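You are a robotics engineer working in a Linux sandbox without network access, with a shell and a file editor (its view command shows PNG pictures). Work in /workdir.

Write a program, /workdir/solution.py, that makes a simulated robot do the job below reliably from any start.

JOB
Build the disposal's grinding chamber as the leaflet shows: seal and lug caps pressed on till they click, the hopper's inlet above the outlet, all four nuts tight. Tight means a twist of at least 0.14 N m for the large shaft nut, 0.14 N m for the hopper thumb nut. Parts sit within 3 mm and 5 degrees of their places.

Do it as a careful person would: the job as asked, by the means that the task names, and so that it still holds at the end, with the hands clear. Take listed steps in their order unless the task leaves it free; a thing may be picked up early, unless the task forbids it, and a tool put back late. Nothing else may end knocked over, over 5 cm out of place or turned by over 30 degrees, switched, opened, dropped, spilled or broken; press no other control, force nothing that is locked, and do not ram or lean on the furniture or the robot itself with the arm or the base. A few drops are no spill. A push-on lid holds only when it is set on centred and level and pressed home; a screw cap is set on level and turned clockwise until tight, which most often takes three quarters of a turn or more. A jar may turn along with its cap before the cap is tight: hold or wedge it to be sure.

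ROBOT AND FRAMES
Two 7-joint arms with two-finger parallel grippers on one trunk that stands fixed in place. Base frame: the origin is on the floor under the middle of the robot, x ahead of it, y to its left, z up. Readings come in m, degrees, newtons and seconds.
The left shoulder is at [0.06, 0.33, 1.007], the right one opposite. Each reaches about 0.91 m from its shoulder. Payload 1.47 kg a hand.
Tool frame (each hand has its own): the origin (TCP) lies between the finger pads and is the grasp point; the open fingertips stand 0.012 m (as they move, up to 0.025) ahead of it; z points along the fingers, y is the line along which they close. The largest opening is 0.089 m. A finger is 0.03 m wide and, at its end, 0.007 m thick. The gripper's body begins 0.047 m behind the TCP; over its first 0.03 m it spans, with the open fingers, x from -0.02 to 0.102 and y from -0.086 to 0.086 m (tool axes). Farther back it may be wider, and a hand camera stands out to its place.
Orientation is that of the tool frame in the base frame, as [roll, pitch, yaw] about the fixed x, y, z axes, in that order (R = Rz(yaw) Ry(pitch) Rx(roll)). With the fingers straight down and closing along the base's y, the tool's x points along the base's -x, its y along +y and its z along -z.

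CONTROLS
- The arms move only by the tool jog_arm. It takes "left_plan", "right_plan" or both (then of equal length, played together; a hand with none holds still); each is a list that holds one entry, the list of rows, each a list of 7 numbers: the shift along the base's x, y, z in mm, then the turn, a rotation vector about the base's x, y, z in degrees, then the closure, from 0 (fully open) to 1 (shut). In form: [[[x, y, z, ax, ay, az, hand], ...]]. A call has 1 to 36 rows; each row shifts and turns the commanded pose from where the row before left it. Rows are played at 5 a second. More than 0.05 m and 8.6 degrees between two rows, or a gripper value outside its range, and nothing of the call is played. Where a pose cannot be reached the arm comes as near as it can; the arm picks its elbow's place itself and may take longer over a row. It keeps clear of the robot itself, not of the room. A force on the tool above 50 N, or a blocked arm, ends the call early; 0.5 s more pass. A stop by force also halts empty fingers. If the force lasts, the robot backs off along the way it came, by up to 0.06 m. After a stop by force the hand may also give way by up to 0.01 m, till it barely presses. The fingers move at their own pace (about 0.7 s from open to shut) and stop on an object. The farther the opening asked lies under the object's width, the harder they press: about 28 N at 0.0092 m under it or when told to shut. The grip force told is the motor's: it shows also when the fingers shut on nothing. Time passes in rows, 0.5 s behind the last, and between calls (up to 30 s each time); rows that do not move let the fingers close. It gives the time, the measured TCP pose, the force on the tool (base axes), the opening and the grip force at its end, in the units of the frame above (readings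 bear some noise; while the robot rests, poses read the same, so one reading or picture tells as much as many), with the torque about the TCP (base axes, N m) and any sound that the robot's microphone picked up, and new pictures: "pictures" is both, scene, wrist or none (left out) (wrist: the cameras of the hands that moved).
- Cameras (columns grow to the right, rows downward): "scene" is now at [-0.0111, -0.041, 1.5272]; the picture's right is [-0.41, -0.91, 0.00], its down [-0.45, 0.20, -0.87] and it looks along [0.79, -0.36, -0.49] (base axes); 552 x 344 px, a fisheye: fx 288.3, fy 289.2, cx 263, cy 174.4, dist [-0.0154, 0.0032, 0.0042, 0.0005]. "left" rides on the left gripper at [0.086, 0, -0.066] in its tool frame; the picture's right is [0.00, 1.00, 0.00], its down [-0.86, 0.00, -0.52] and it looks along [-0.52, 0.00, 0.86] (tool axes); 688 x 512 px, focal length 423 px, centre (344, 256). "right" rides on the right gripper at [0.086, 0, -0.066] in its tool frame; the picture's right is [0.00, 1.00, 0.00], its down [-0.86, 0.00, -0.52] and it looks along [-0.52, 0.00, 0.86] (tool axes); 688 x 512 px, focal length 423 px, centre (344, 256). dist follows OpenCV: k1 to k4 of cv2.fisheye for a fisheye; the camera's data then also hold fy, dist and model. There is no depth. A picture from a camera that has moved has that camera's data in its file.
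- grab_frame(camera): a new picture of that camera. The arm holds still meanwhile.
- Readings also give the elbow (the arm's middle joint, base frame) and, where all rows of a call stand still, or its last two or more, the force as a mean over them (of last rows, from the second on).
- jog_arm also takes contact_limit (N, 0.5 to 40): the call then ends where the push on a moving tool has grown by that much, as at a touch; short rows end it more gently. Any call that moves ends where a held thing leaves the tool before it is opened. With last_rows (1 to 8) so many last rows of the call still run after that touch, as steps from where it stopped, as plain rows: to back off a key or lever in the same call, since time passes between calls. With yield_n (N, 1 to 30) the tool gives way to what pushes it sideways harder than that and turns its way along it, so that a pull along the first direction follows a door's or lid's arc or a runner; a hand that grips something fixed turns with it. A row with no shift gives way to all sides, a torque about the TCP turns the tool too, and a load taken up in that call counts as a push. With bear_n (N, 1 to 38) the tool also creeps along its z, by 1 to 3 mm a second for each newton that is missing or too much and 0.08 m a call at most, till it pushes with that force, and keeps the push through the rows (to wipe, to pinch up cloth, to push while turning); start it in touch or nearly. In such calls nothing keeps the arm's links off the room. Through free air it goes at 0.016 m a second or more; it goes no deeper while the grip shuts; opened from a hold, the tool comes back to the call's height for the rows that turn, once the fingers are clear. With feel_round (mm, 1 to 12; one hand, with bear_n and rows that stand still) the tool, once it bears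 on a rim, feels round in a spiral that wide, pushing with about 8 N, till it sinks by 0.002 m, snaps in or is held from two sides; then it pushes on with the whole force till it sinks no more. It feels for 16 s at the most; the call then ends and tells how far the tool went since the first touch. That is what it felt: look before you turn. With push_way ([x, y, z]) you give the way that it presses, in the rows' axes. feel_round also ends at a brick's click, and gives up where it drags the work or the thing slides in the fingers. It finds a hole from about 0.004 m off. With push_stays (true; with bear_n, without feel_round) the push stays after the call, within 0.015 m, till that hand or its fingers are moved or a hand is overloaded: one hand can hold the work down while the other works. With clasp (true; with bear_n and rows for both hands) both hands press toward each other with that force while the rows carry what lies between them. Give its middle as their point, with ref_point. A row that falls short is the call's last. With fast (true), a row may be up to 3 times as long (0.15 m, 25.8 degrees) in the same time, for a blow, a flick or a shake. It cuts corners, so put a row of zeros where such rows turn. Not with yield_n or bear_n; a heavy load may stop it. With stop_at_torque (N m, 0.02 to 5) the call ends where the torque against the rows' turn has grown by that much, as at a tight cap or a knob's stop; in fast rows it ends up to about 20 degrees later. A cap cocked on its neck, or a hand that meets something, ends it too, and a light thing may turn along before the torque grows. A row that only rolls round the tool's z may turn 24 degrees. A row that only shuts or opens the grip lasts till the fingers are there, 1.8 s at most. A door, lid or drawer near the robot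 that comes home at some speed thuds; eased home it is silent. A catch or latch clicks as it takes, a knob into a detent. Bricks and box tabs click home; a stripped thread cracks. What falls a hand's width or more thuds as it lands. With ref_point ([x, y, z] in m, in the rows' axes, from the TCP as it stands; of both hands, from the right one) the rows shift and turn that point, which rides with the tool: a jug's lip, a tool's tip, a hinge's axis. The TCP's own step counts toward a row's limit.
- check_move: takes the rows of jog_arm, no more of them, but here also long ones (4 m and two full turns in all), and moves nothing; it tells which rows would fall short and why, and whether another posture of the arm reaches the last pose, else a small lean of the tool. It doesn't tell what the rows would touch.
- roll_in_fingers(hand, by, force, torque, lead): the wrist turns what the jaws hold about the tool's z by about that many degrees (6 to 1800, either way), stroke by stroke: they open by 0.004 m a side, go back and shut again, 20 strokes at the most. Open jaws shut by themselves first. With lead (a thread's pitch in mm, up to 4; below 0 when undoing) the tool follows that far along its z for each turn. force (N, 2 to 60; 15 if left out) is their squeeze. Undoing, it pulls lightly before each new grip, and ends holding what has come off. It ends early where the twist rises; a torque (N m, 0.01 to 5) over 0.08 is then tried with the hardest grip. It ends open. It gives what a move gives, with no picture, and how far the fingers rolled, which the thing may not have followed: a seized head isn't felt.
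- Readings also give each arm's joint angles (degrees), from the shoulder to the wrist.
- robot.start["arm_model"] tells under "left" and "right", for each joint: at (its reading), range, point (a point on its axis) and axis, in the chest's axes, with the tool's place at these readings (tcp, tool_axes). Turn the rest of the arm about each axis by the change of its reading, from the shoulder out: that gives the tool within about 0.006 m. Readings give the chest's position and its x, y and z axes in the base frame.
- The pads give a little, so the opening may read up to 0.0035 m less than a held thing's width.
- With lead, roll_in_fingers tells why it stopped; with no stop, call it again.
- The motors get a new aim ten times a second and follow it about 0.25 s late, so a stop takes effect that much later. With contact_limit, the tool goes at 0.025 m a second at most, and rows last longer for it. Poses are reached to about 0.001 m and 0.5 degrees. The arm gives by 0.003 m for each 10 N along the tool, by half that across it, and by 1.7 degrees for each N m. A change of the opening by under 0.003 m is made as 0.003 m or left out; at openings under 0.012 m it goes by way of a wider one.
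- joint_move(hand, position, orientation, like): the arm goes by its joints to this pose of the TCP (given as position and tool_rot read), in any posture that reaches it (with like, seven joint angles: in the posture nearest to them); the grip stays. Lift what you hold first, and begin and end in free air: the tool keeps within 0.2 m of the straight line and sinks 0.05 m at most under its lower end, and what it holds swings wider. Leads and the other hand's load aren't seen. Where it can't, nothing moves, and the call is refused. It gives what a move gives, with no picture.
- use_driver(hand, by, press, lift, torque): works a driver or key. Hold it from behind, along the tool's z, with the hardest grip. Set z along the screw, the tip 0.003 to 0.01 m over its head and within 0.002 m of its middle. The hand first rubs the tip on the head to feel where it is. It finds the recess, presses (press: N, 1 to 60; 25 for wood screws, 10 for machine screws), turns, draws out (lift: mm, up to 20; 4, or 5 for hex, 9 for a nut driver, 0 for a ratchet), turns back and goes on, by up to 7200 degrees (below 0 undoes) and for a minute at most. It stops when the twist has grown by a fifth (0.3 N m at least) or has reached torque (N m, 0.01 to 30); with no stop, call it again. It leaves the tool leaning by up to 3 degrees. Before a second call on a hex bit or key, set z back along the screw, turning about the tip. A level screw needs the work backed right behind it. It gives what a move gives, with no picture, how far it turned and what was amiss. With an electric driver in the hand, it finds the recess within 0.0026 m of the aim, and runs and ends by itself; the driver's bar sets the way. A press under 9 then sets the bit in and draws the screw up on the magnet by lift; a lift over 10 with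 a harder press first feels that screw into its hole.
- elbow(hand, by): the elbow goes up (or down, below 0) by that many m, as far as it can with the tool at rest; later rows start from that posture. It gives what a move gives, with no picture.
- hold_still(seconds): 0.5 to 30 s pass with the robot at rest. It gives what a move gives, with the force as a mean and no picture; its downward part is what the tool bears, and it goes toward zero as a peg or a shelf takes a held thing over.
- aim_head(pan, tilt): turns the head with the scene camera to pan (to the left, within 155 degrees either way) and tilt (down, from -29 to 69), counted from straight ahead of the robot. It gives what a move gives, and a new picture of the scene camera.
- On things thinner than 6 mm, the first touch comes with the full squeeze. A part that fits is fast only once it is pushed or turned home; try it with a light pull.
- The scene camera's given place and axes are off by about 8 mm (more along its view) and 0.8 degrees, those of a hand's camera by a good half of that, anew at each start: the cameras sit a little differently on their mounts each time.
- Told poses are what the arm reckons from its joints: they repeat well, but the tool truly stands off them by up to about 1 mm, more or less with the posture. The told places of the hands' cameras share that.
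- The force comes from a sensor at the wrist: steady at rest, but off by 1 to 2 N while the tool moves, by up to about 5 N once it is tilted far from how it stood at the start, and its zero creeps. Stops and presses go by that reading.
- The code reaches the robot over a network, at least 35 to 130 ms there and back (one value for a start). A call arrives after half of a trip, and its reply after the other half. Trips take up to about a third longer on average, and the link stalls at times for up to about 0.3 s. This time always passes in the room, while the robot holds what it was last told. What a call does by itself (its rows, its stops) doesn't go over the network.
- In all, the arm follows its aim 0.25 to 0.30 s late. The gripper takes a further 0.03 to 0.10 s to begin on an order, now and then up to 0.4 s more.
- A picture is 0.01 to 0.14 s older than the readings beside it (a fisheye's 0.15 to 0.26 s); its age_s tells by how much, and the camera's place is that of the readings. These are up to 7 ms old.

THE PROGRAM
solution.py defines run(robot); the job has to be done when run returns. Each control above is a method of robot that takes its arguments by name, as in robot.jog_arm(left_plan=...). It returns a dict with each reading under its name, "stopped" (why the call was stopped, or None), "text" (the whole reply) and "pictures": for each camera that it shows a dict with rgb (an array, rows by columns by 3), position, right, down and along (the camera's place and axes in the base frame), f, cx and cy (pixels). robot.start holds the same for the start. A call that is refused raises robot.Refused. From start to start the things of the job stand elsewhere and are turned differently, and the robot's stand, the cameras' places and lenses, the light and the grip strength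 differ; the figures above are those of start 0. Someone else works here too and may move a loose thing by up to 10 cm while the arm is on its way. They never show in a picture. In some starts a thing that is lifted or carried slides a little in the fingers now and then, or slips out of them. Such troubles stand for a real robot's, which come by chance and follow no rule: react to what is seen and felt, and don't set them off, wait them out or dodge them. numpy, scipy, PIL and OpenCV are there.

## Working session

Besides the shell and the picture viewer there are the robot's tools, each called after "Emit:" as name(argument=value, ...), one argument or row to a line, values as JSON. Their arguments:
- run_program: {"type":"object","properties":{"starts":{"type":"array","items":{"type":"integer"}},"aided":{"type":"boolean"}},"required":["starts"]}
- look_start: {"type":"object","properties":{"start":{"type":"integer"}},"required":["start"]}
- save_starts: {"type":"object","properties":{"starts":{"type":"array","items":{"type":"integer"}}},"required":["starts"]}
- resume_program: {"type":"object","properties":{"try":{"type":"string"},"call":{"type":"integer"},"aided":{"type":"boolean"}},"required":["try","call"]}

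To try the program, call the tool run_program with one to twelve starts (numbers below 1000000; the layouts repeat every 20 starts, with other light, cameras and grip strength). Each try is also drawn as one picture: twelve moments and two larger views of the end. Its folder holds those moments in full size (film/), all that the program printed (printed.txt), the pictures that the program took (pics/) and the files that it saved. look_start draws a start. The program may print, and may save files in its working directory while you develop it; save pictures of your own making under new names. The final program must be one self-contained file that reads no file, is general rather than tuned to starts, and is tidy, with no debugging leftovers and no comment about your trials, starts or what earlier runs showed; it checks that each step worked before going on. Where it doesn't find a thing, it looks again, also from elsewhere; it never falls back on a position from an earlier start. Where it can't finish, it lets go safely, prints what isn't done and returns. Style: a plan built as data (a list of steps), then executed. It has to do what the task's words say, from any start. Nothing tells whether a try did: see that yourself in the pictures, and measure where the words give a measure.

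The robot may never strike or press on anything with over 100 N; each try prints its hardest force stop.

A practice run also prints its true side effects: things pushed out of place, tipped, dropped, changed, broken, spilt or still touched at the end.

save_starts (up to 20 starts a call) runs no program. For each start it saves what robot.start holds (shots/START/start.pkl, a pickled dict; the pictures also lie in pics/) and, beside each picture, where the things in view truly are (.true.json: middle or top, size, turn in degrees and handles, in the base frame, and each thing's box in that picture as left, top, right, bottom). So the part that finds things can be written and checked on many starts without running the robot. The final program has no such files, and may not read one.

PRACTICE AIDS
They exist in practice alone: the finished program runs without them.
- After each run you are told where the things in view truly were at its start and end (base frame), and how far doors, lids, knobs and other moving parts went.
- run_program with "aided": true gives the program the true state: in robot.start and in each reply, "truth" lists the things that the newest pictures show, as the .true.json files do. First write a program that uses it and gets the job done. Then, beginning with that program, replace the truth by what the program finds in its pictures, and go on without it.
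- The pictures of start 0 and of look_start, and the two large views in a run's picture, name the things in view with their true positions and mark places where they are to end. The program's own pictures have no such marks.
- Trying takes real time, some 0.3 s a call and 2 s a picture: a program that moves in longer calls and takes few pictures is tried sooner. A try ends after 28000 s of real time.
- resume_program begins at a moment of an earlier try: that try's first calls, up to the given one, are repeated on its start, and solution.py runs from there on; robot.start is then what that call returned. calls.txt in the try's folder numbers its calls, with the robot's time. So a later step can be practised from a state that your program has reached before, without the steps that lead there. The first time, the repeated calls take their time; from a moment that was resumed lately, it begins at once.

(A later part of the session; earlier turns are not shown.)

View /tmp/m.png

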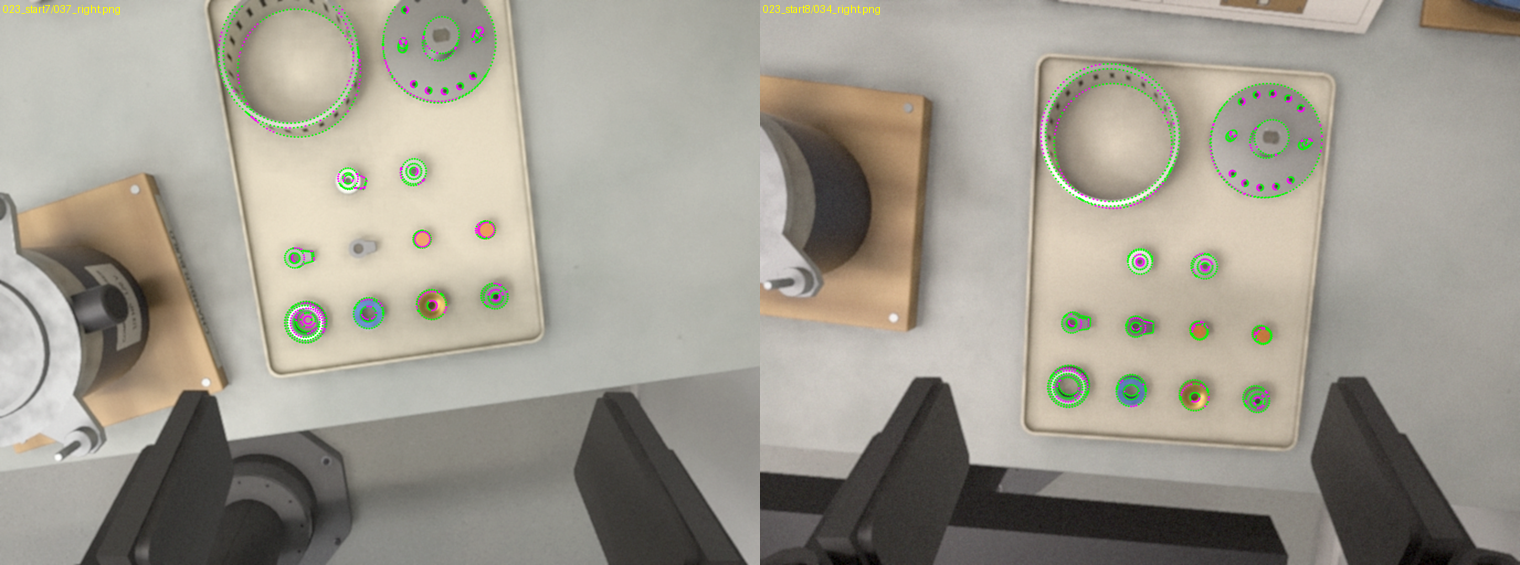

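```bash
cd /workdir; wc -l src/*.py; cat src/a_geometry.py src/b_catalogue.py src/c_vision.py
```

```text
  199 src/a_geometry.py
  130 src/b_catalogue.py
  149 src/c_vision.py
  168 src/d_arm.py
  213 src/e_bench.py
  189 src/f_work.py
  405 src/g_build.py
 1453 total
"""Builds the grinding chamber of a waste disposal as its leaflet shows.

Every part is known by its shape and found by fitting that shape's edges to the hand cameras' pictures.
Lengths are in mm, angles in degrees, and poses are 4x4 matrices in the base frame.
"""
import re
from copy import copy
from dataclasses import dataclass
from functools import lru_cache

import cv2
import numpy as np
from scipy.spatial.transform import Rotation

inv, norm = np.linalg.inv, np.linalg.norm
UP = np.array([0.0, 0.0, 1.0])


class Trouble(Exception):
    """Something did not go as intended."""


# ---------------------------------------------------------------- geometry

def spin(vector):
    return Rotation.from_rotvec(vector, degrees=True).as_matrix()


def unspin(matrix):
    return Rotation.from_matrix(matrix).as_rotvec(degrees=True)


def frame(place=(0, 0, 0), axes=np.eye(3)):
    pose = np.eye(4)
    pose[:3, :3], pose[:3, 3] = axes, place
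    return pose


def level(place=(0, 0, 0), yaw=0.0):
    return frame(place, spin(yaw * UP))


def shifted(pose, by):
    return frame(pose[:3, 3] + by, pose[:3, :3])


def apply(pose, points):
    return points @ pose[:3, :3].T + pose[:3, 3]


def heading(angle):
    angle = np.radians(angle)
    return np.stack([np.cos(angle), np.sin(angle), 0 * angle], -1)


def bearing(vector):
    return float(np.degrees(np.arctan2(vector[1], vector[0])))


def yaw_of(pose):
    return bearing(pose[:3, 0])


def tilt_of(pose):
    return float(np.degrees(np.arccos(np.clip(pose[2, 2], -1, 1))))


def wrap(angle, period=360):
    return (angle + period / 2) % period - period / 2


def apart(a, b):
    """Level distance between two poses."""
    return float(norm(a[:2, 3] - b[:2, 3]))


def attitude(azimuth, lean=0.0):
    """Axes of a tool that points down, its camera toward the azimuth and its fingers leaning that way."""
    return spin(azimuth * UP) @ spin([0, -lean, 0]) @ np.diag([1.0, -1.0, -1.0])


class Round:
    """A tube. `show` lists its edges that can be seen: top, bottom, sides, the hole's top and its low end."""

    def __init__(self, radius, low, high, hole=0.0, at=np.eye(4), show="tbsh", rough=False):
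        self.radius, self.low, self.high, self.hole = radius, low, high, hole
        self.at, self.back, self.show, self.rough = at, inv(at), show, rough

    def edges(self, eye):
        for mark, radius, z in (("t", self.radius, self.high), ("b", self.radius, self.low),
                                ("h", self.hole, self.high), ("l", self.hole, self.low)):
            if mark in self.show and radius:
                angles = np.linspace(0, 360, int(12 + 1.8 * radius), endpoint=False)
                yield radius * heading(angles) + z * UP, heading(angles + 90)
        if "s" in self.show:
            half = np.degrees(np.arccos(min(1.0, self.radius / norm(eye[:2]))))
            heights = np.linspace(self.low, self.high, 7 + int((self.high - self.low) / 4))[1:-1, None] * UP
            for side in (-half, half):
                yield self.radius * heading(bearing(eye) + side) + heights, np.tile(UP, (len(heights), 1))

    def hides(self, points, eye, skin=0.2):
        rays = eye - points
        ends = np.clip((np.array([[self.low + skin], [self.high - skin]]) - points[:, 2]) / (rays[:, 2] + 1e-9), 0, 1)
        first, last = ends.min(0), ends.max(0)
        start, way = points[:, :2], rays[:, :2]
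        nearest = np.clip(-(start * way).sum(1) / ((way * way).sum(1) + 1e-9), first, last)
        off = [norm(start + way * t[:, None], axis=1) for t in (nearest, first, last)]
        return (last > first) & (off[0] < self.radius - skin) & (np.maximum(off[1], off[2]) > self.hole + skin)

    def gap(self, points):
        off = norm(points[:, :2], axis=1)
        across = np.maximum(off - self.radius, self.hole - off) if self.hole else off - self.radius
        return np.maximum(across, np.maximum(self.low - points[:, 2], points[:, 2] - self.high))

    def skin(self):
        ring = self.radius * heading(np.linspace(0, 360, int(8 + self.radius / 2), endpoint=False))
        return np.concatenate([ring + z * UP for z in np.linspace(self.low, self.high, 3)])


class Slab:
    """A prism over a convex, counterclockwise outline. `show` lists its top and bottom edges that can be seen.

    If it is `joined` to another solid, the side that closes the outline shows no edge.
    """

    def __init__(self, outline, low, high, at=np.eye(4), show="tb", rough=False, joined=False):
        self.joined, self.corners = joined, np.c_[np.array(outline, float), np.zeros(len(outline))]
        self.low, self.high, self.at, self.back, self.show, self.rough = low, high, at, inv(at), show, rough
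        self.sides = np.roll(self.corners, -1, 0) - self.corners
        outward = np.cross(self.sides, UP) / norm(self.sides, axis=1)[:, None]
        self.normals = np.r_[outward, [UP, -UP]]
        self.offsets = np.r_[(outward * self.corners).sum(1), high, -low]

    def rim(self, spacing):
        counts = np.ceil(norm(self.sides, axis=1) / spacing).astype(int)
        counts[-1] *= not self.joined
        shares = np.concatenate([(np.arange(n) + 0.5) / n for n in counts if n])[:, None]
        sides = np.repeat(self.sides, counts, 0)
        return np.repeat(self.corners, counts, 0) + shares * sides, sides / norm(sides, axis=1)[:, None]

    def edges(self, eye):
        points, ways = self.rim(np.sqrt(norm(self.sides, axis=1).max()) / 2)
        for mark, z in (("t", self.high), ("b", self.low)):
            if mark in self.show:
                yield points + z * UP, ways

    def hides(self, points, eye, skin=0.2):
        slopes = (eye - points) @ self.normals.T + 1e-9
        crossings = (self.offsets - skin - points @ self.normals.T) / slopes
        return np.where(slopes < 0, crossings, 0).max(1) < np.where(slopes > 0, crossings, 1).min(1).clip(None, 1)

    def gap(self, points):
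        return (points @ self.normals.T - self.offsets).max(1)

    def skin(self):
        rim = np.r_[self.corners, self.rim(3 + norm(self.sides, axis=1).max() / 15)[0]]
        return np.concatenate([rim + z * UP for z in np.linspace(self.low, self.high, int(2 + (self.high - self.low) / 15))])


def box(xs, ys, zs, **more):
    (x0, x1), (y0, y1) = sorted(xs), sorted(ys)
    return Slab([(x0, y0), (x1, y0), (x1, y1), (x0, y1)], *sorted(zs), **more)


def mirrored(half):
    """The outline that has these corners, given outward along x, on either side of the x axis."""
    return [(x, -y) for x, y in half] + half[::-1]


class Shape:
    """A rigid set of solids."""

    def __init__(self, *solids):
        self.solids = solids
        self.skin = np.concatenate([apply(s.at, s.skin()) for s in solids])
        self.radius, self.size = norm(self.skin[:, :2], axis=1).max(), norm(self.skin, axis=1).max()
        self.low, self.high = self.skin[:, 2].min(), self.skin[:, 2].max()

    def placed(self, pose):
        """Its solids, moved to a pose."""
        for solid in map(copy, self.solids):
            solid.at = pose @ solid.at
            solid.back = inv(solid.at)
            yield solid

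    def edges(self, eye, rough):
        """Points and directions of the edges that face the eye; the rough ones only serve to find the shape."""
        found = [(apply(s.at, points), ways @ s.at[:3, :3].T) for s in self.solids if rough or not s.rough
                 for points, ways in s.edges(apply(s.back, eye))]
        points, ways = (np.concatenate(column) for column in zip(*found))
        open_ = ~self.hides(points, eye)
        return points[open_], ways[open_]

    def hides(self, points, eye):
        return np.any([s.hides(apply(s.back, points), apply(s.back, eye)) for s in self.solids], 0)

    def gap(self, points):
        return np.min([s.gap(apply(s.back, points)) for s in self.solids], 0)


# ---------------------------------------------------------------- the things of the job

@dataclass(eq=False)
class Grip:
    """How a kind of part is held."""
    width: float                # opening of the fingers on it
    tips: float                 # height of the fingertips over its underside
    offset: float = 0.0         # from its axis to the wall that is pinched; 0 to hold it across
    slack: float = 10.0         # how much wider the fingers open around it
    squeeze: float = 15.0       # how far under its width they are told to shut
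    lean: float = 25.0          # the most that the tool may lean
    step: float = 15.0          # the azimuths at which it can be held are multiples of this
    soft: bool = False          # whether it squashes in the fingers


@dataclass(eq=False)
class Kind:
    name: str
    shape: Shape
    period: float = 0.0         # the turn after which it looks the same; 0 if it is round
    hue: float | None = None    # None if it is grey or black
    face: tuple = (0, 0, 0)     # inner radius, outer radius and height of a face that shows its colour
    likes: tuple = (0,)         # turns after which it looks nearly the same
    grip: Grip | None = None


@dataclass(eq=False)
class Thing:
    kind: Kind
    pose: np.ndarray
    score: float = 0.0

    def __post_init__(self):
        self.shape = self.kind.shape

    @property
    def place(self):
        return self.pose[:3, 3]

    def gap(self, points):
        return self.shape.gap(apply(inv(self.pose), points))


STUDS = [level(92 * heading(angle), angle) for angle in (90, 210, 330)]
PINS = [level((x, 0, 0)) for x in (-31, 31)]
FLANGE = 121.0                  # the motor's origin is the top of its flange, this far above the table
TRAY_FLOOR = 4.0
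STICKS = 12.0
FINGER = 15.0                   # half of a finger's width


def ears(low, high, root):
    return [Slab(mirrored([root, (95.8, 10.5), (102.8, 4.8)]), low, high, level(yaw=yaw_of(stud)), joined=True)
            for stud in STUDS]


def pipe(radius, height, start, end):
    return Round(radius, start, end, at=frame(height * UP, spin([90, 0, 0])), show="ts", rough=True)


def mark(radius, height, at=np.eye(4)):
    """A circle that is drawn on a face."""
    return Round(radius, height - 0.01, height, radius, at, show="t")


TRAY = [box((-125, 125), (-165, 165), (0, TRAY_FLOOR), show=""),
        *[box((121 * s, 124 * s), (-155, 155), (0, 11), show="t") for s in (-1, 1)],
        *[box((-115, 115), (160.5 * s, 163.5 * s), (0, 11), show="t") for s in (-1, 1)]]
RACK = np.array([-35.5, -90.0, STICKS])     # the middle of the two sticks on the hopper's tray


MOTOR = Kind("motor", Shape(
    Round(69.05, -5.8, 0, show="tb"), Round(49.17, 0, 3.55, 44.06, show="tbhl"),
    Round(8.7, 0, 8.8), Round(6.2, 8.8, 19, show="s"), Round(6.2, 19, 39, show=""),
    Round(4, 39, 49.2, show="s"), Round(3, 49.2, 50.1, show="t"),
    *ears(-5.8, 0, (66.7, 17.5)),
    *[solid for stud in STUDS for solid in (
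        Round(8.9, 0, 8, at=stud), Round(2.85, 8, 25.3, at=stud, show="s"), Round(2.1, 25.3, 26.1, at=stud, show="t"))],
    Round(64.4, -32.2, -5.8, show="b", rough=True), Round(63.3, -103.5, -32.2, show="bs", rough=True), pipe(14.3, -18, 60, 87.5),
    box((-100, 100), (-100, 100), (-FLANGE, -103.5), show="t", rough=True)), period=360, likes=(0, 120, 240))
PARTS_TRAY = Kind("parts tray", Shape(*TRAY), period=180)
HOPPER_TRAY = Kind("hopper tray", Shape(*TRAY, *[
    box((-65, 65), (y - 2.8, y + 2.8), (TRAY_FLOOR - STICKS, 0), at=level(RACK), show="t") for y in (-35, 35)]), period=180, likes=(0, 180))

SEAL = Kind("shaft seal", Shape(Round(17.9, 0, 8.8, 9.6, show="tbshl"), mark(15.6, 8.8), mark(12.9, 8.8)), hue=135, face=(10, 17.5, 9),
            grip=Grip(36, 1.5, squeeze=4, lean=0, soft=True))
SPACER = Kind("shaft spacer", Shape(Round(13, 0, 10, 6.8, show="tbshl")), hue=218, face=(8, 12, 10),
              grip=Grip(25.5, 1.5, lean=15))
FLYWHEEL = Kind("flywheel", Shape(
    Round(47, 0, 4), Round(14, 4, 20, 6.75, show="tbs"),
    *[solid for pin in PINS for solid in (Round(3.45, 4, 13, at=pin), Round(2.5, 13, 19, at=pin, show="ts"))],
    *[mark(2.6, 4, level(39 * heading(side + angle))) for side in (90, 270) for angle in range(-40, 41, 20)]),
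    period=180, face=(16, 44, 4), grip=Grip(26.4, 5.5))
SHAFT_NUT = Kind("shaft nut", Shape(Round(12.3, 0, 12.1, 4.25, show="th"), Round(12.8, 3, 11.2, 5, show="bs")),
                 hue=42, face=(6, 12, 12), grip=Grip(26, 3, lean=0))
LUG = Kind("swivel lug", Shape(Round(8.5, 0, 9, 4, show="tbsl"), mark(4.5, 9), Slab(mirrored([(6.2, 5.8), (15.3, 4.15)]), 0, 9, joined=True)),
           period=360, face=(5, 7.5, 9), grip=Grip(16.8, 1.5, lean=15, step=180))
CAP = Kind("lug cap", Shape(Round(7.45, 0, 9.15), Round(6.5, 9.15, 10, show="t")), hue=22, face=(1, 6, 10), grip=Grip(14.8, 1.5, lean=0))
RING = Kind("grind ring", Shape(Round(54, 0, 36, 50.35, show="tbshl")), face=(51.5, 53, 36),
            grip=Grip(5.5, 24.5, offset=51.2, slack=11, lean=15))
GASKET = Kind("body gasket", Shape(Round(64, 2, 8.1, 54.6, show="tbshl"), Round(63, 0, 2, 55.5, show="")), hue=6, face=(57, 62, 8),
              grip=Grip(10.7, 3.5, offset=58.5, lean=0))
HOPPER = Kind("hopper", Shape(
    Round(68, 0, 5, 55, show="tbs"), Round(58.5, 5, 60, 55, show="tbs"),
    *[Round(58.5 - 4 * k, 60 + 5.75 * (k - 1), 60 + 5.75 * k, 37.8, show="") for k in (1, 2, 3, 4)],
    Round(42.5, 83, 105, 37.8), *ears(0, 5, (65.6, 17.7)),
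    *[mark(4.35, 5, stud) for stud in STUDS], pipe(10.2, 46.8, 58, 85.3)),
    period=360, face=(39, 41.5, 105), likes=(0, 120, 240), grip=Grip(85, 89, slack=4))
THUMB_NUT = Kind("thumb nut", Shape(Round(10.4, 0, 12, 3.35, show="th"), Round(10.9, 3, 11.2, 5, show="bs"), mark(6.5, 12)),
                 face=(4.5, 9.5, 12), grip=Grip(22, 3, lean=0))


def fingertips(opening):
    """How far the fingertips stand ahead of the TCP."""
    return float(np.sqrt(52 ** 2 - (opening - 20) ** 2 / 4) - 27)


@lru_cache(None)
def hand_kind(opening, whole=False):
    tip, half = fingertips(opening), opening / 2
    fingers = [solid for s in (-1, 1) for solid in (
        box((-FINGER, FINGER), (s * half, s * (half + 7)), (tip - 17, tip)),
        box((-FINGER, FINGER), (s * half, s * (half + 13)), (tip - 45, tip - 17)),
        box((-FINGER, FINGER), (s * half, s * (half + 26)), (tip - 58, tip - 45)),
        box((-FINGER, FINGER), (s * half, s * max(64, half + 42)), (-75, tip - 58)))]
    body = [box((-20, 26), (-52, 52), (-110, -47)), Round(42, -300, -110),
            box((-57, -20), (-22, 22), (-122, -78)), box((72, 104), (-17, 17), (-100, -60))]
    return Kind("hand", Shape(*fingers, *(body if whole else [])))


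# ---------------------------------------------------------------- vision

class View:
    """A picture, with the camera's pose corrected by the error of its mount."""

    def __init__(self, picture, mount=np.eye(4), hand=None):
        axes = Rotation.from_matrix(np.array([picture[name] for name in ("right", "down", "along")]).T).as_matrix()
        self.told, self.mount, self.hand = frame(1000 * np.array(picture["position"]), axes), mount, hand
        self.focal = np.array([picture["f"], picture.get("fy", picture["f"])])
        self.centre = np.array([picture["cx"], picture["cy"]]) - 0.5
        self.fisheye = picture.get("dist")
        self.rgb = np.asarray(picture["rgb"], np.float32)
        self.image = cv2.GaussianBlur(np.log(self.rgb + 25), (0, 0), 0.7)

    @property
    def pose(self):
        return self.told @ self.mount

    @property
    def eye(self):
        return self.pose[:3, 3]

    def project(self, points):
        seen = apply(inv(self.pose), points)
        flat = seen[..., :2] / np.maximum(seen[..., 2:], 1.0)
        if self.fisheye is not None:
            off = norm(flat, axis=-1, keepdims=True) + 1e-9
            angle = np.arctan(off)
            flat = flat / off * angle * np.polyval([*self.fisheye[::-1], 1], angle ** 2)
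        return flat * self.focal + self.centre

    def within(self, pixels, border=4):
        return ((pixels > border) & (pixels < np.array(self.rgb.shape[1::-1]) - 1 - border)).all(-1)

    def shows(self, points, others):
        """Which of the points lie in the picture and behind nothing."""
        shown = self.within(self.project(points))
        for thing in [*others, *([self.hand] if self.hand else [])]:
            back = inv(thing.pose)
            if shown.any():
                shown[shown] = ~thing.shape.hides(apply(back, points[shown]), apply(back, self.eye))
        return shown

    def sample(self, image, pixels, how=cv2.INTER_LINEAR):
        return cv2.remap(image, pixels.astype(np.float32), None, how, borderMode=cv2.BORDER_REPLICATE)

    def colours(self, grid):
        """Hue, saturation and brightness at a grid of points."""
        return cv2.split(cv2.cvtColor(self.sample(self.rgb, self.project(grid)) / 255, cv2.COLOR_RGB2HSV))

    def nearest_edges(self, points, ways, width):
        """For each point of an edge: the edge's normal in the picture, the pixel where it shows, and how clearly."""
        pixels = self.project(points)
        along = self.project(points + 0.1 * ways) - pixels
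        along /= norm(along, axis=1)[:, None] + 1e-12
        normals = along[:, ::-1] * [-1, 1]
        steps = np.arange(-np.ceil(2.5 * width) - 1.5, np.ceil(2.5 * width) + 1.6, 0.5)
        lines = pixels[:, None] + normals[:, None] * steps[:, None]
        profile = sum(self.sample(self.image, lines + side * along[:, None], cv2.INTER_CUBIC) for side in (-1, 0, 1)) / 3
        slope = norm(profile[:, 2:] - profile[:, :-2], axis=2) / np.sqrt(3)
        before, here, after, steps = slope[:, :-2], slope[:, 1:-1], slope[:, 2:], steps[2:-2]
        clear = ((here >= before) & (here > after)) * here ** 2 / (here ** 2 + 0.02 ** 2)
        best = np.arange(len(points)), (clear * here ** 0.3 * np.exp(-0.5 * (steps / (1.3 * width)) ** 2)).argmax(1)
        fine = 0.25 * (before[best] - after[best]) / (before[best] - 2 * here[best] + after[best] - 1e-9)
        return normals, pixels + normals * (steps[best[1]] + fine.clip(-0.5, 0.5))[:, None], clear[best]

    def edge_map(self, grid):
        """Edges on a level grid of points, as vectors of twice their direction, at most 1 long."""
        pixels = self.project(grid)
        spacing = norm(pixels[len(grid) // 2, len(grid) // 2] - pixels[len(grid) // 2, len(grid) // 2 - 1])
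        image = self.sample(cv2.GaussianBlur(self.image, (0, 0), 0.3 + 0.35 * spacing), pixels)
        dx, dy = (cv2.Sobel(image, -1, *order, scale=1 / 8) for order in ((0, 1), (1, 0)))
        doubled = np.stack([(dy * dy - dx * dx).mean(2), -2 * (dx * dy).mean(2)], -1)
        doubled *= (self.within(pixels) / (norm(doubled, axis=2) + 0.025 ** 2))[..., None].astype(np.float32)
        return doubled


def fit(kind, pose, views, slack, others=(), widths=(3, 2, 1.5, 1, 1), axes=np.eye(3), mount_slack=0.0, rough=False):
    """Moves a shape until its edges lie on those of the pictures, and tells how well they do.

    `slack` is the expected error of the pose along and about the given axes; `mount_slack` is that of
    the camera's mount, which is corrected in the views.
    """
    spread = np.r_[slack, np.zeros(6) + mount_slack] + 1e-4
    total, score = np.zeros(12), 0.0
    for width in widths:
        slopes, misses, weights, count = [], [], [], 0
        for view in views:
            points, ways = kind.shape.edges(apply(inv(pose), view.eye), rough)
            points, ways = apply(pose, points), ways @ pose[:3, :3].T
            shown = view.shows(points, others)
            count += len(points)
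            if shown.any():
                points, camera = points[shown], view.pose[:3, :3]
                normals, found, clear = view.nearest_edges(points, ways[shown], width)
                pixels = view.project(points)
                push = np.stack([((view.project(points + 0.01 * e) - pixels) * normals).sum(1) * 100 for e in np.eye(3)], 1)
                slopes.append(np.c_[push @ axes, np.radians(np.cross(points - pose[:3, 3], push) @ axes),
                                    -push @ camera, -np.radians(np.cross(points - view.eye, push) @ camera)])
                misses.append(((pixels - found) * normals).sum(1))
                weights.append(clear)
        if not slopes:
            return Thing(kind, pose)
        slopes, misses, weights = np.concatenate(slopes), np.concatenate(misses), np.concatenate(weights)
        step = np.zeros(12)
        for _ in range(5):
            trust = slopes.T * weights / (1 + ((misses + slopes @ step) / (0.6 * width)) ** 2) / max(1, width) ** 2
            step = -np.linalg.solve(trust @ slopes + np.diag(spread ** -2), trust @ misses + total * spread ** -2)
        total += step
        pose = frame(pose[:3, 3] + axes @ step[:3], spin(axes @ step[3:6]) @ pose[:3, :3])
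        for view in views:
            view.mount = view.mount @ frame(step[6:9], spin(step[9:]))
        score = (weights * (abs(misses + slopes @ step) < 1)).sum() / max(len(misses), 0.2 * count)
    return Thing(kind, pose, float(score))


def search(kind, view, centre, reach, yaws=None, count=1):
    """The likeliest poses of an upright thing within `reach` of a point, at that point's height."""
    shape = kind.shape
    cell = float(np.clip(norm(view.eye - centre) / view.focal[0] * (1 + shape.radius / 100), 0.7, 4))
    if yaws is None:
        yaws = np.arange(0, kind.period, np.degrees(2 * cell / shape.radius)) if kind.period else [0.0]
    half, pad = int(reach / cell) + 1, int(shape.radius / cell) + 2
    line = np.arange(-half - pad, half + pad + 1) * cell
    grid = np.stack(np.meshgrid(line, line, [0.0], indexing="ij"), -1)[:, :, 0] + centre
    edges_at = lru_cache(None)(lambda height: np.moveaxis(view.edge_map(grid + height * UP), 2, 0).copy())
    size = 2 * half + 1
    best, best_yaw = np.full((size, size), -1, np.float32), np.zeros((size, size))
    for yaw in yaws:
        pose = level(centre, yaw)
        points, ways = shape.edges(apply(inv(pose), view.eye), True)
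        chosen = np.flatnonzero(abs(ways[:, 2]) < 0.01)
        chosen = chosen[np.linspace(0, len(chosen) - 1, min(len(chosen), 160)).astype(int)]
        total = np.zeros((size, size), np.float32)
        for point, way in zip(points[chosen] @ pose[:3, :3].T, ways[chosen] @ pose[:3, :3].T):
            i, j = np.round(point[:2] / cell).astype(int) + pad
            window = edges_at(round(point[2]))[:, i:i + size, j:j + size]
            total += window[0] * np.float32(way[0] ** 2 - way[1] ** 2) + window[1] * np.float32(2 * way[0] * way[1])
        better = total / len(chosen) > best
        best[better], best_yaw[better] = total[better] / len(chosen), yaw
    poses, room = [], int(min(shape.radius, 12) / cell)
    for _ in range(count):
        i, j = np.unravel_index(best.argmax(), best.shape)
        if best[i, j] > 0.05:
            poses.append(level(grid[i + pad, j + pad], best_yaw[i, j]))
        best[max(0, i - room):i + room + 1, max(0, j - room):j + room + 1] = -1
    return poses
```

```bash
cd /workdir; cat src/d_arm.py src/e_bench.py
```

```text
# ---------------------------------------------------------------- an arm

FULL_OPENING = 89.0
CAMERA = np.array([86.0, 0.0, -66.0])           # in the tool frame
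SIGHT = np.array([-0.43, 0.0, 0.903])           # the line of sight that passes just over the fingers
WRIST = np.array([0.0, 0.0, -265.0])
ROLL_LIMIT = 168.0
ROWS = 36


def viewpoint(target, azimuth, lean, distance):
    axes = attitude(azimuth, lean)
    return frame(target - axes @ (CAMERA + distance * SIGHT), axes)


class Arm:
    def __init__(self, robot, side):
        self.robot, self.side, self.readings = robot, side, robot.start
        model = robot.start["arm_model"][side]
        chest = frame(1000 * np.array(robot.start["chest position"]), np.array(robot.start["chest axes"]).T)
        self.zero, self.limits = np.array(model["at"]), np.array(model["range"])
        self.axes = np.array(model["axis"]) @ chest[:3, :3].T
        self.axes /= norm(self.axes, axis=1)[:, None]
        self.pivots = apply(chest, 1000 * np.array(model["point"]))
        self.tool = chest @ frame(1000 * np.array(model["tcp"]), spin(unspin(np.array(model["tool_axes"]).T)))
        self.shoulder = self.pivots[1]
        self.outward = np.sign(self.shoulder[1])
        self.swivel = 20.0 if side == "right" else 0.0      # keeps the right elbow off the wall cabinet
        self.asked, self.clicked = self.opening, False
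        self.mount, self.calibrated = np.eye(4), False
        self.load, self.hold = None, np.eye(4)              # the part in the fingers and its pose in the tool frame
        self.slid = np.zeros(3)                             # how far it has moved there since it was taken

    # readings

    def reading(self, name):
        return np.array(self.readings[f"{self.side}_{name}"], float)

    @property
    def pose(self):
        return frame(1000 * self.reading("position"), Rotation.from_euler("xyz", self.reading("tool_rot"), degrees=True).as_matrix())

    @property
    def opening(self):
        return 1000 * float(self.reading("opening"))

    @property
    def grips(self):
        """Whether the fingers press on something."""
        return self.reading("finger_force") > 1.5 and self.opening > 2.5

    # kinematics

    def forward(self, joints):
        turned, moved = np.tile(np.eye(3), (len(joints), 1, 1)), np.zeros((len(joints), 3))
        axes, pivots = [], []
        for axis, pivot, angles in zip(self.axes, self.pivots, (joints - self.zero).T):
            axes.append(turned @ axis)
            pivots.append(turned @ pivot + moved)
            turned = turned @ spin(angles[:, None] * axis)
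            moved = pivots[-1] - turned @ pivot
        return turned @ self.tool[:3, :3], turned @ self.tool[:3, 3] + moved, np.stack(axes, 1), np.stack(pivots, 1)

    def solve(self, poses):
        """Joint angles for the tool poses, and whether each is reached."""
        poses = np.reshape(poses, (-1, 4, 4))
        way = poses[:, :3, 3] - self.shoulder
        joints = np.tile([0, 10, self.swivel, 100, 0, 70, 0.0], (len(poses), 1))
        joints[:, 0] = np.sign(self.axes[0, 2]) * np.degrees(np.arctan2(way[:, 1], way[:, 0])) - self.swivel
        turned, _, axes, _ = self.forward(joints)
        camera = np.einsum("nji,nj->ni", turned, poses[:, :3, 0])
        joints[:, 6] = np.degrees(np.arctan2(camera[:, 1], camera[:, 0])) * np.sign((axes[:, 6] * turned[:, :, 2]).sum(1))
        free, lever = [0, 1, 3, 4, 5, 6], 250.0
        for _ in range(25):
            turned, place, axes, pivots = self.forward(joints)
            error = np.c_[poses[:, :3, 3] - place, lever * np.radians(unspin(poses[:, :3, :3] @ turned.transpose(0, 2, 1)))]
            slopes = np.concatenate([np.cross(axes, place[:, None] - pivots), lever * axes], 2)[:, free]
            step = np.linalg.solve(slopes @ slopes.transpose(0, 2, 1) + 100 * np.eye(6), slopes @ error[..., None])[..., 0]
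            joints[:, free] += np.degrees(step * np.minimum(1, 0.4 / (abs(step).max(1, keepdims=True) + 1e-9)))
            joints[:, 6] = wrap(joints[:, 6])
            joints[:, :6] = joints[:, :6].clip(self.limits[:6, 0] + 3, self.limits[:6, 1] - 3)
            joints[:, 3] = joints[:, 3].clip(30)
        return joints, (norm(error, axis=1) < 0.5) & (abs(joints[:, 6]) < ROLL_LIMIT)

    def reaches(self, poses):
        return self.solve(poses)[1]

    def radial(self, point):
        return bearing(point - self.shoulder)

    def easiest(self, poses):
        """The first of the poses that can be reached without folding the arm up, if there is one."""
        joints, reached = self.solve(poses)
        return next((pose for pose, fine in zip(poses, reached & (joints[:, 3] < 168)) if fine), None)

    def drawn_in(self, pose):
        """The pose, or the nearest one toward or away from the shoulder that can be reached."""
        outward = heading(self.radial(pose[:3, 3]))
        if (found := self.easiest([shifted(pose, by * outward) for by in sorted(range(-300, 200, 10), key=abs)])) is None:
            raise Trouble(f"the {self.side} arm can't get there")
        return found

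    def vantage(self, point, turn, lean, distance):
        """A pose from which the camera sees the point, turned so far from the arm's line and leaning about that much."""
        azimuth = self.radial(point) + turn
        pose = self.easiest([viewpoint(point, azimuth, a, distance) for a in sorted(range(0, 56, 5), key=lambda a: abs(a - lean))])
        return self.drawn_in(viewpoint(point, azimuth, 55 if abs(turn) < 55 else lean, distance)) if pose is None else pose

    # motion

    def call(self, control, **arguments):
        try:
            self.readings = getattr(self.robot, control)(**arguments)
        except self.robot.Refused as refusal:
            raise Trouble(f"{control} was refused: {refusal}") from None
        self.clicked |= bool(re.search(r"heard.*(snap|click)", self.readings["text"]))
        if self.load:
            self.load.pose = self.pose @ self.hold
        return self.readings["stopped"]

    def row(self, shift=(0, 0, 0), turn=(0, 0, 0), opening=None):
        opening = self.asked if opening is None else opening
        return [float(value) for value in (*shift, *turn, np.clip(1 - opening / FULL_OPENING, 0, 1))]

    def play(self, rows, **options):
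        """Plays the rows, and tells why they were stopped, if they were."""
        for first in range(0, len(rows), ROWS):
            if stopped := self.call("jog_arm", **{f"{self.side}_plan": [rows[first:first + ROWS]]}, **options):
                return stopped
        return None

    def rows_to(self, goal, step):
        shift, turn = goal[:3, 3] - self.pose[:3, 3], unspin(goal[:3, :3] @ self.pose[:3, :3].T)
        count = int(max(norm(shift) / step, norm(turn) / 8)) + 1
        return [self.row(shift / count, turn / count)] * count

    def glide(self, goal, step=22.0):
        """Goes straight to the pose through free air."""
        if stopped := self.play(self.rows_to(goal, step)):
            raise Trouble(stopped)

    def rise(self, height, step=12.0):
        self.glide(shifted(self.pose, height * UP), step)

    def feel(self, goal, step=2.0, limit=4.0):
        """Goes straight toward the pose, and tells whether it touched something."""
        return bool(self.play(self.rows_to(goal, step), contact_limit=limit))

    def swing(self, goal):
        joints = self.solve(goal)[0][0]
        angles = Rotation.from_matrix(goal[:3, :3]).as_euler("xyz", degrees=True)
        if stopped := self.call("joint_move", hand=self.side, position=(goal[:3, 3] / 1000).tolist(),
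                                orientation=angles.tolist(), like=joints.tolist()):
            raise Trouble(stopped)

    def open_to(self, opening):
        self.asked = float(np.clip(opening, 0, FULL_OPENING))
        self.play([self.row()])

    def settle(self):
        self.call("hold_still", seconds=0.5)

    def look(self):
        self.settle()
        picture = self.robot.grab_frame(camera=self.side)["pictures"][self.side]
        return View(picture, self.mount, Thing(hand_kind(round(self.opening)), self.pose))


# ---------------------------------------------------------------- the bench: what is where

USUAL_TABLE = 740.0             # where the search begins; the motor's fit then gives the height
TRAY_DISTANCE = 290.0           # about how far to the sides of the motor the search for the trays begins
HEADROOM = 45.0
FOUND = 0.45                    # share of a shape's edges that must show in a picture
FLAT = np.array([3.0, 3.0, 0, 0, 0, 4.0])
MOUNT_SLACK = np.array([5, 5, 5, 0.6, 0.6, 0.6])
CALIBRATION_VIEWS = [           # turn from the arm's line, lean, distance, and how far aside the camera aims
    (0, 25, 330, 0), (-60, 15, 240, 60), (-120, 0, 220, 0), (0, 0, 220, -70), (0, 35, 230, 70), (60, 15, 300, -80), (120, 0, 220, 0)]


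def has_colour(thing, view):
    inner, outer, height = thing.kind.face
    face = np.linspace(inner, outer, 6)[:, None, None] * heading(np.arange(0, 360, 15.0)) + height * UP
    hue, saturation, _ = view.colours(apply(thing.pose, face))
    if thing.kind.hue is None:
        return np.mean(saturation > 0.33) < 0.3
    return np.mean((saturation > (0.4 if thing.kind.hue < 60 else 0.25)) & (abs(wrap(hue - thing.kind.hue)) < 30)) > 0.3


class Bench:
    def __init__(self, robot):
        self.robot = robot
        self.arms = [Arm(robot, side) for side in ("left", "right")]
        self.motor, self.trays, self.loose, self.fitted = None, [], [], []
        self.active = None

    @property
    def table(self):
        return self.motor.place[2] - FLANGE if self.motor else USUAL_TABLE

    def things(self, *but):
        return [t for t in (self.motor, *self.trays, *self.loose, *self.fitted) if t and t not in but]

    def nearest_arm(self, point):
        return min(self.arms, key=lambda arm: norm(arm.shoulder[:2] - point[:2]))

    def move_motor(self, pose):
        change = pose @ inv(self.motor.pose)
        for thing in (self.motor, *self.fitted):
            thing.pose = change @ thing.pose

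    def clearance(self, shape, poses, things, most=10.0):
        """For each pose, the least gap between the shape and the things or the table."""
        poses = np.reshape(poses, (-1, 4, 4))
        points = shape.skin @ poses[:, :3, :3].transpose(0, 2, 1) + poses[:, None, :3, 3]
        gaps = np.minimum(points[..., 2] - self.table, most)
        for thing in things:
            near = points[..., 2] < thing.place[2] + thing.shape.high + most
            near[near] = norm(points[near][:, :2] - thing.place[:2], axis=1) < thing.shape.radius + most
            if near.any():
                gaps[near] = np.minimum(gaps[near], thing.gap(points[near]))
        return gaps.min(1)

    def settled(self, kind, pose):
        """The pose at the height at which the thing rests there: on the table, a tray or the tray's sticks."""
        if not kind.grip:
            return pose
        height = 0.0
        for tray in self.trays:
            local = apply(inv(tray.pose), pose[:3, 3])
            if (abs(local[:2]) < (125, 165)).all():
                racked = tray.kind is HOPPER_TRAY and kind.shape.radius > 40 and norm(local[:2] - RACK[:2]) < 30
                height = STICKS if racked else TRAY_FLOOR
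        return shifted(pose, (self.table + height - pose[2, 3]) * UP)

    # getting about

    def rest(self, arm):
        self.travel(arm, frame((300, arm.outward * 340 + 70 * (arm.side == "left"), self.table + 330), attitude(0)), alone=False)

    def aloft(self, arm, pose):
        """A pose over this one in which the hand and its load are above everything."""
        points = apply(pose, hand_kind(round(arm.opening), True).shape.skin)
        if arm.load:
            points = np.r_[points, apply(pose @ arm.hold, arm.load.shape.skin)]
        top = max([t.place[2] + t.shape.high for t in self.things(arm.load)], default=USUAL_TABLE + 200)
        lacking = top + HEADROOM - points[:, 2].min()
        return arm.drawn_in(shifted(pose, lacking * UP)) if lacking > 5 else pose

    def travel(self, arm, goal, alone=True):
        """Brings the tool to a pose by way of the free air above the bench, with the other arm out of its way."""
        if alone and self.active is not arm:
            self.rest(next(other for other in self.arms if other is not arm))
            self.active = arm
        here = arm.pose
        if (start := self.aloft(arm, here)) is not here:
            arm.glide(start)
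        arm.swing(end := self.aloft(arm, goal))
        if end is not goal:
            arm.glide(goal)

    def overlook(self, point, arm=None, distance=410.0, turn=0.0):
        arm = arm or self.nearest_arm(point)
        self.travel(arm, arm.vantage(point, turn, 25, distance))
        return arm, arm.look()

    # finding things

    def detect(self, kind, view, centre, reach, count=1, but=(), yaws=None):
        """Up to `count` things of a kind near a point that are not yet known, the clearest first."""
        others, found = self.things(*but), []
        for pose in search(kind, view, centre, reach, yaws, count + (8 if kind.shape.radius < 20 else 2)):
            slack = [3, 3, 0.3 if kind.grip else 4, 0, 0, 4 * bool(kind.period)]
            thing = max((fit(kind, self.settled(kind, pose @ level(yaw=turn)), [view], slack, others, rough=True)
                         for turn in kind.likes), key=lambda t: t.score)
            if thing.score > FOUND and (not kind.grip or has_colour(thing, view)):
                found.append(thing)
        chosen = []
        for thing in sorted(found, key=lambda t: -t.score):
            if all(apart(thing.pose, other.pose) > 12 for other in (*chosen, *others) if other.kind.grip or other.kind is kind):
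                chosen.append(thing)
        return chosen[:count]

    def glimpse_motor(self):
        """Where the head camera sees the motor's wooden board."""
        grid = np.stack(np.meshgrid(np.arange(150, 1100, 5.0), np.arange(-900, 900, 5.0), [self.table], indexing="ij"), -1)[:, :, 0]
        for pan in (None, 0, -40, 40):
            if pan is not None:
                for arm in self.arms:
                    self.rest(arm)
                self.active = None
            reply = self.robot.start if pan is None else self.robot.aim_head(pan=pan, tilt=50)
            view = View(reply["pictures"]["scene"])
            hue, saturation, value = view.colours(grid)
            wood = (abs(hue - 30) < 14) & (saturation > 0.38) & (value > 0.15)
            wood &= view.within(view.project(grid)) & (norm(grid[..., :2], axis=2) < 1050)
            wood = cv2.morphologyEx(wood.astype(np.float32), cv2.MORPH_OPEN, np.ones((3, 3)))
            share = cv2.GaussianBlur(cv2.blur(wood, (41, 41), borderType=cv2.BORDER_CONSTANT), (0, 0), 3)
            if share.max() > 0.15:
                yield grid.reshape(-1, 3)[share.argmax()]

    def calibrate(self, arm, thing):
        """Finds the error of the camera's mount from views all round a thing, and the thing's pose with it."""
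        for _ in range(3):
            views = []
            for turn, lean, distance, aside in CALIBRATION_VIEWS:
                aim = thing.place + aside * heading(arm.radial(thing.place) + turn + 90)
                self.travel(arm, arm.vantage(aim, turn, lean, distance))
                views.append(arm.look())
            result = calibrated(thing, views, self.things(thing))
            if result.score > 0.55:
                thing.pose, arm.mount, arm.calibrated = result.pose, views[0].mount, True
                print("CAL", arm.side, arm.mount[:3, 3].round(2), unspin(arm.mount[:3, :3]).round(2), result.place.round(2), round(yaw_of(result.pose), 2), round(result.score, 2))
                return
            self.relocate(thing, arm)
        raise Trouble(f"the {arm.side} camera could not be calibrated")

    def find_motor(self):
        for point in self.glimpse_motor():
            for turn in (0, -50):
                arm, view = self.overlook(point + FLANGE * UP, self.arms[1], 330, turn)
                if found := self.detect(MOTOR, view, point + FLANGE * UP, 130):
                    self.motor = found[0]
                    return self.calibrate(arm, self.motor)
        raise Trouble("the motor was not found")

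    def survey(self, side, tray_kind, parts):
        """Finds a tray beside the motor and the parts that belong on it."""
        guess = self.motor.place - FLANGE * UP + TRAY_DISTANCE * heading(bearing(self.motor.place) + side)
        for offset in ((0, 0, 0), (120, 0, 0), (-120, 0, 0)):
            arm, view = self.overlook(guess + offset)
            if found := self.detect(tray_kind, view, guess + offset, 130):
                break
        else:
            raise Trouble(f"the {tray_kind.name} was not found")
        self.trays.append(tray := found[0])
        if apart(tray.pose, frame(guess + offset)) > 40:
            arm, view = self.overlook(tray.place)
        for kind, count in parts:
            self.loose += self.detect(kind, view, tray.place + TRAY_FLOOR * UP, 170, count)
            if not arm.calibrated and self.loose[-1].kind is kind:
                self.calibrate(arm, self.loose[-1])
                view.mount = arm.mount
        tray.pose = fit(tray_kind, level((*tray.place[:2], self.table), yaw_of(tray.pose)), [view], FLAT, self.things(tray), (6, 4, 3, 2)).pose

    def assembly(self):
        """The motor with all that is fitted to it, as one kind of thing."""
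        solids = [solid for thing in (self.motor, *self.fitted) for solid in thing.shape.placed(inv(self.motor.pose) @ thing.pose)]
        return Kind(MOTOR.name, Shape(*solids), period=360, likes=MOTOR.likes)

    def relocate(self, thing, arm=None):
        """Finds a thing anew, first where it was and then farther off."""
        moving = (self.motor, *self.fitted) if thing is self.motor else (thing,)
        kind = self.assembly() if thing is self.motor else thing.kind
        for turn, offset in ((0, (0, 0, 0)), (50, (0, 0, 0)), (0, (-120, 150, 0)), (0, (-120, -150, 0)), (0, (120, 0, 0))):
            centre = thing.place + offset
            view = self.overlook(centre, arm, 330 if thing is self.motor else 410, turn)[1]
            if found := self.detect(kind, view, centre, 150, but=moving):
                if thing is self.motor:
                    return self.move_motor(found[0].pose)
                thing.pose = found[0].pose
                return None
        raise Trouble(f"the {thing.kind.name} was not found")


def calibrated(thing, views, others):
    """Fits one pose of the thing and one error of the camera's mount to all the views."""
    kind, yaw = thing.kind, yaw_of(thing.pose)
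    places = np.array([(search(kind, view, thing.place, 25, [yaw]) or [thing.pose])[0][:3, 3] for view in views])
    slopes, misses = [], []
    for view, place in zip(views, places):
        across = np.eye(3) - np.outer(place - view.eye, place - view.eye) / norm(place - view.eye) ** 2
        slopes.append(across @ np.c_[np.eye(3)[:, :2], -view.pose[:3, :3]])
        misses.append(across @ (place - thing.place))
    step = np.linalg.lstsq(np.r_[np.concatenate(slopes), 0.1 * np.eye(5)], np.r_[np.concatenate(misses), np.zeros(5)], rcond=None)[0]
    for view in views:
        view.mount = view.mount @ frame(step[2:])
    slack = np.array([5, 5, 0.7 if kind.grip else 10, 0, 0, 2 * bool(kind.period)])
    return fit(kind, shifted(thing.pose, [*step[:2], 0]), views, slack, others, (4, 4, 3, 3, 2, 2, 1.5, 1, 1), mount_slack=MOUNT_SLACK)
```

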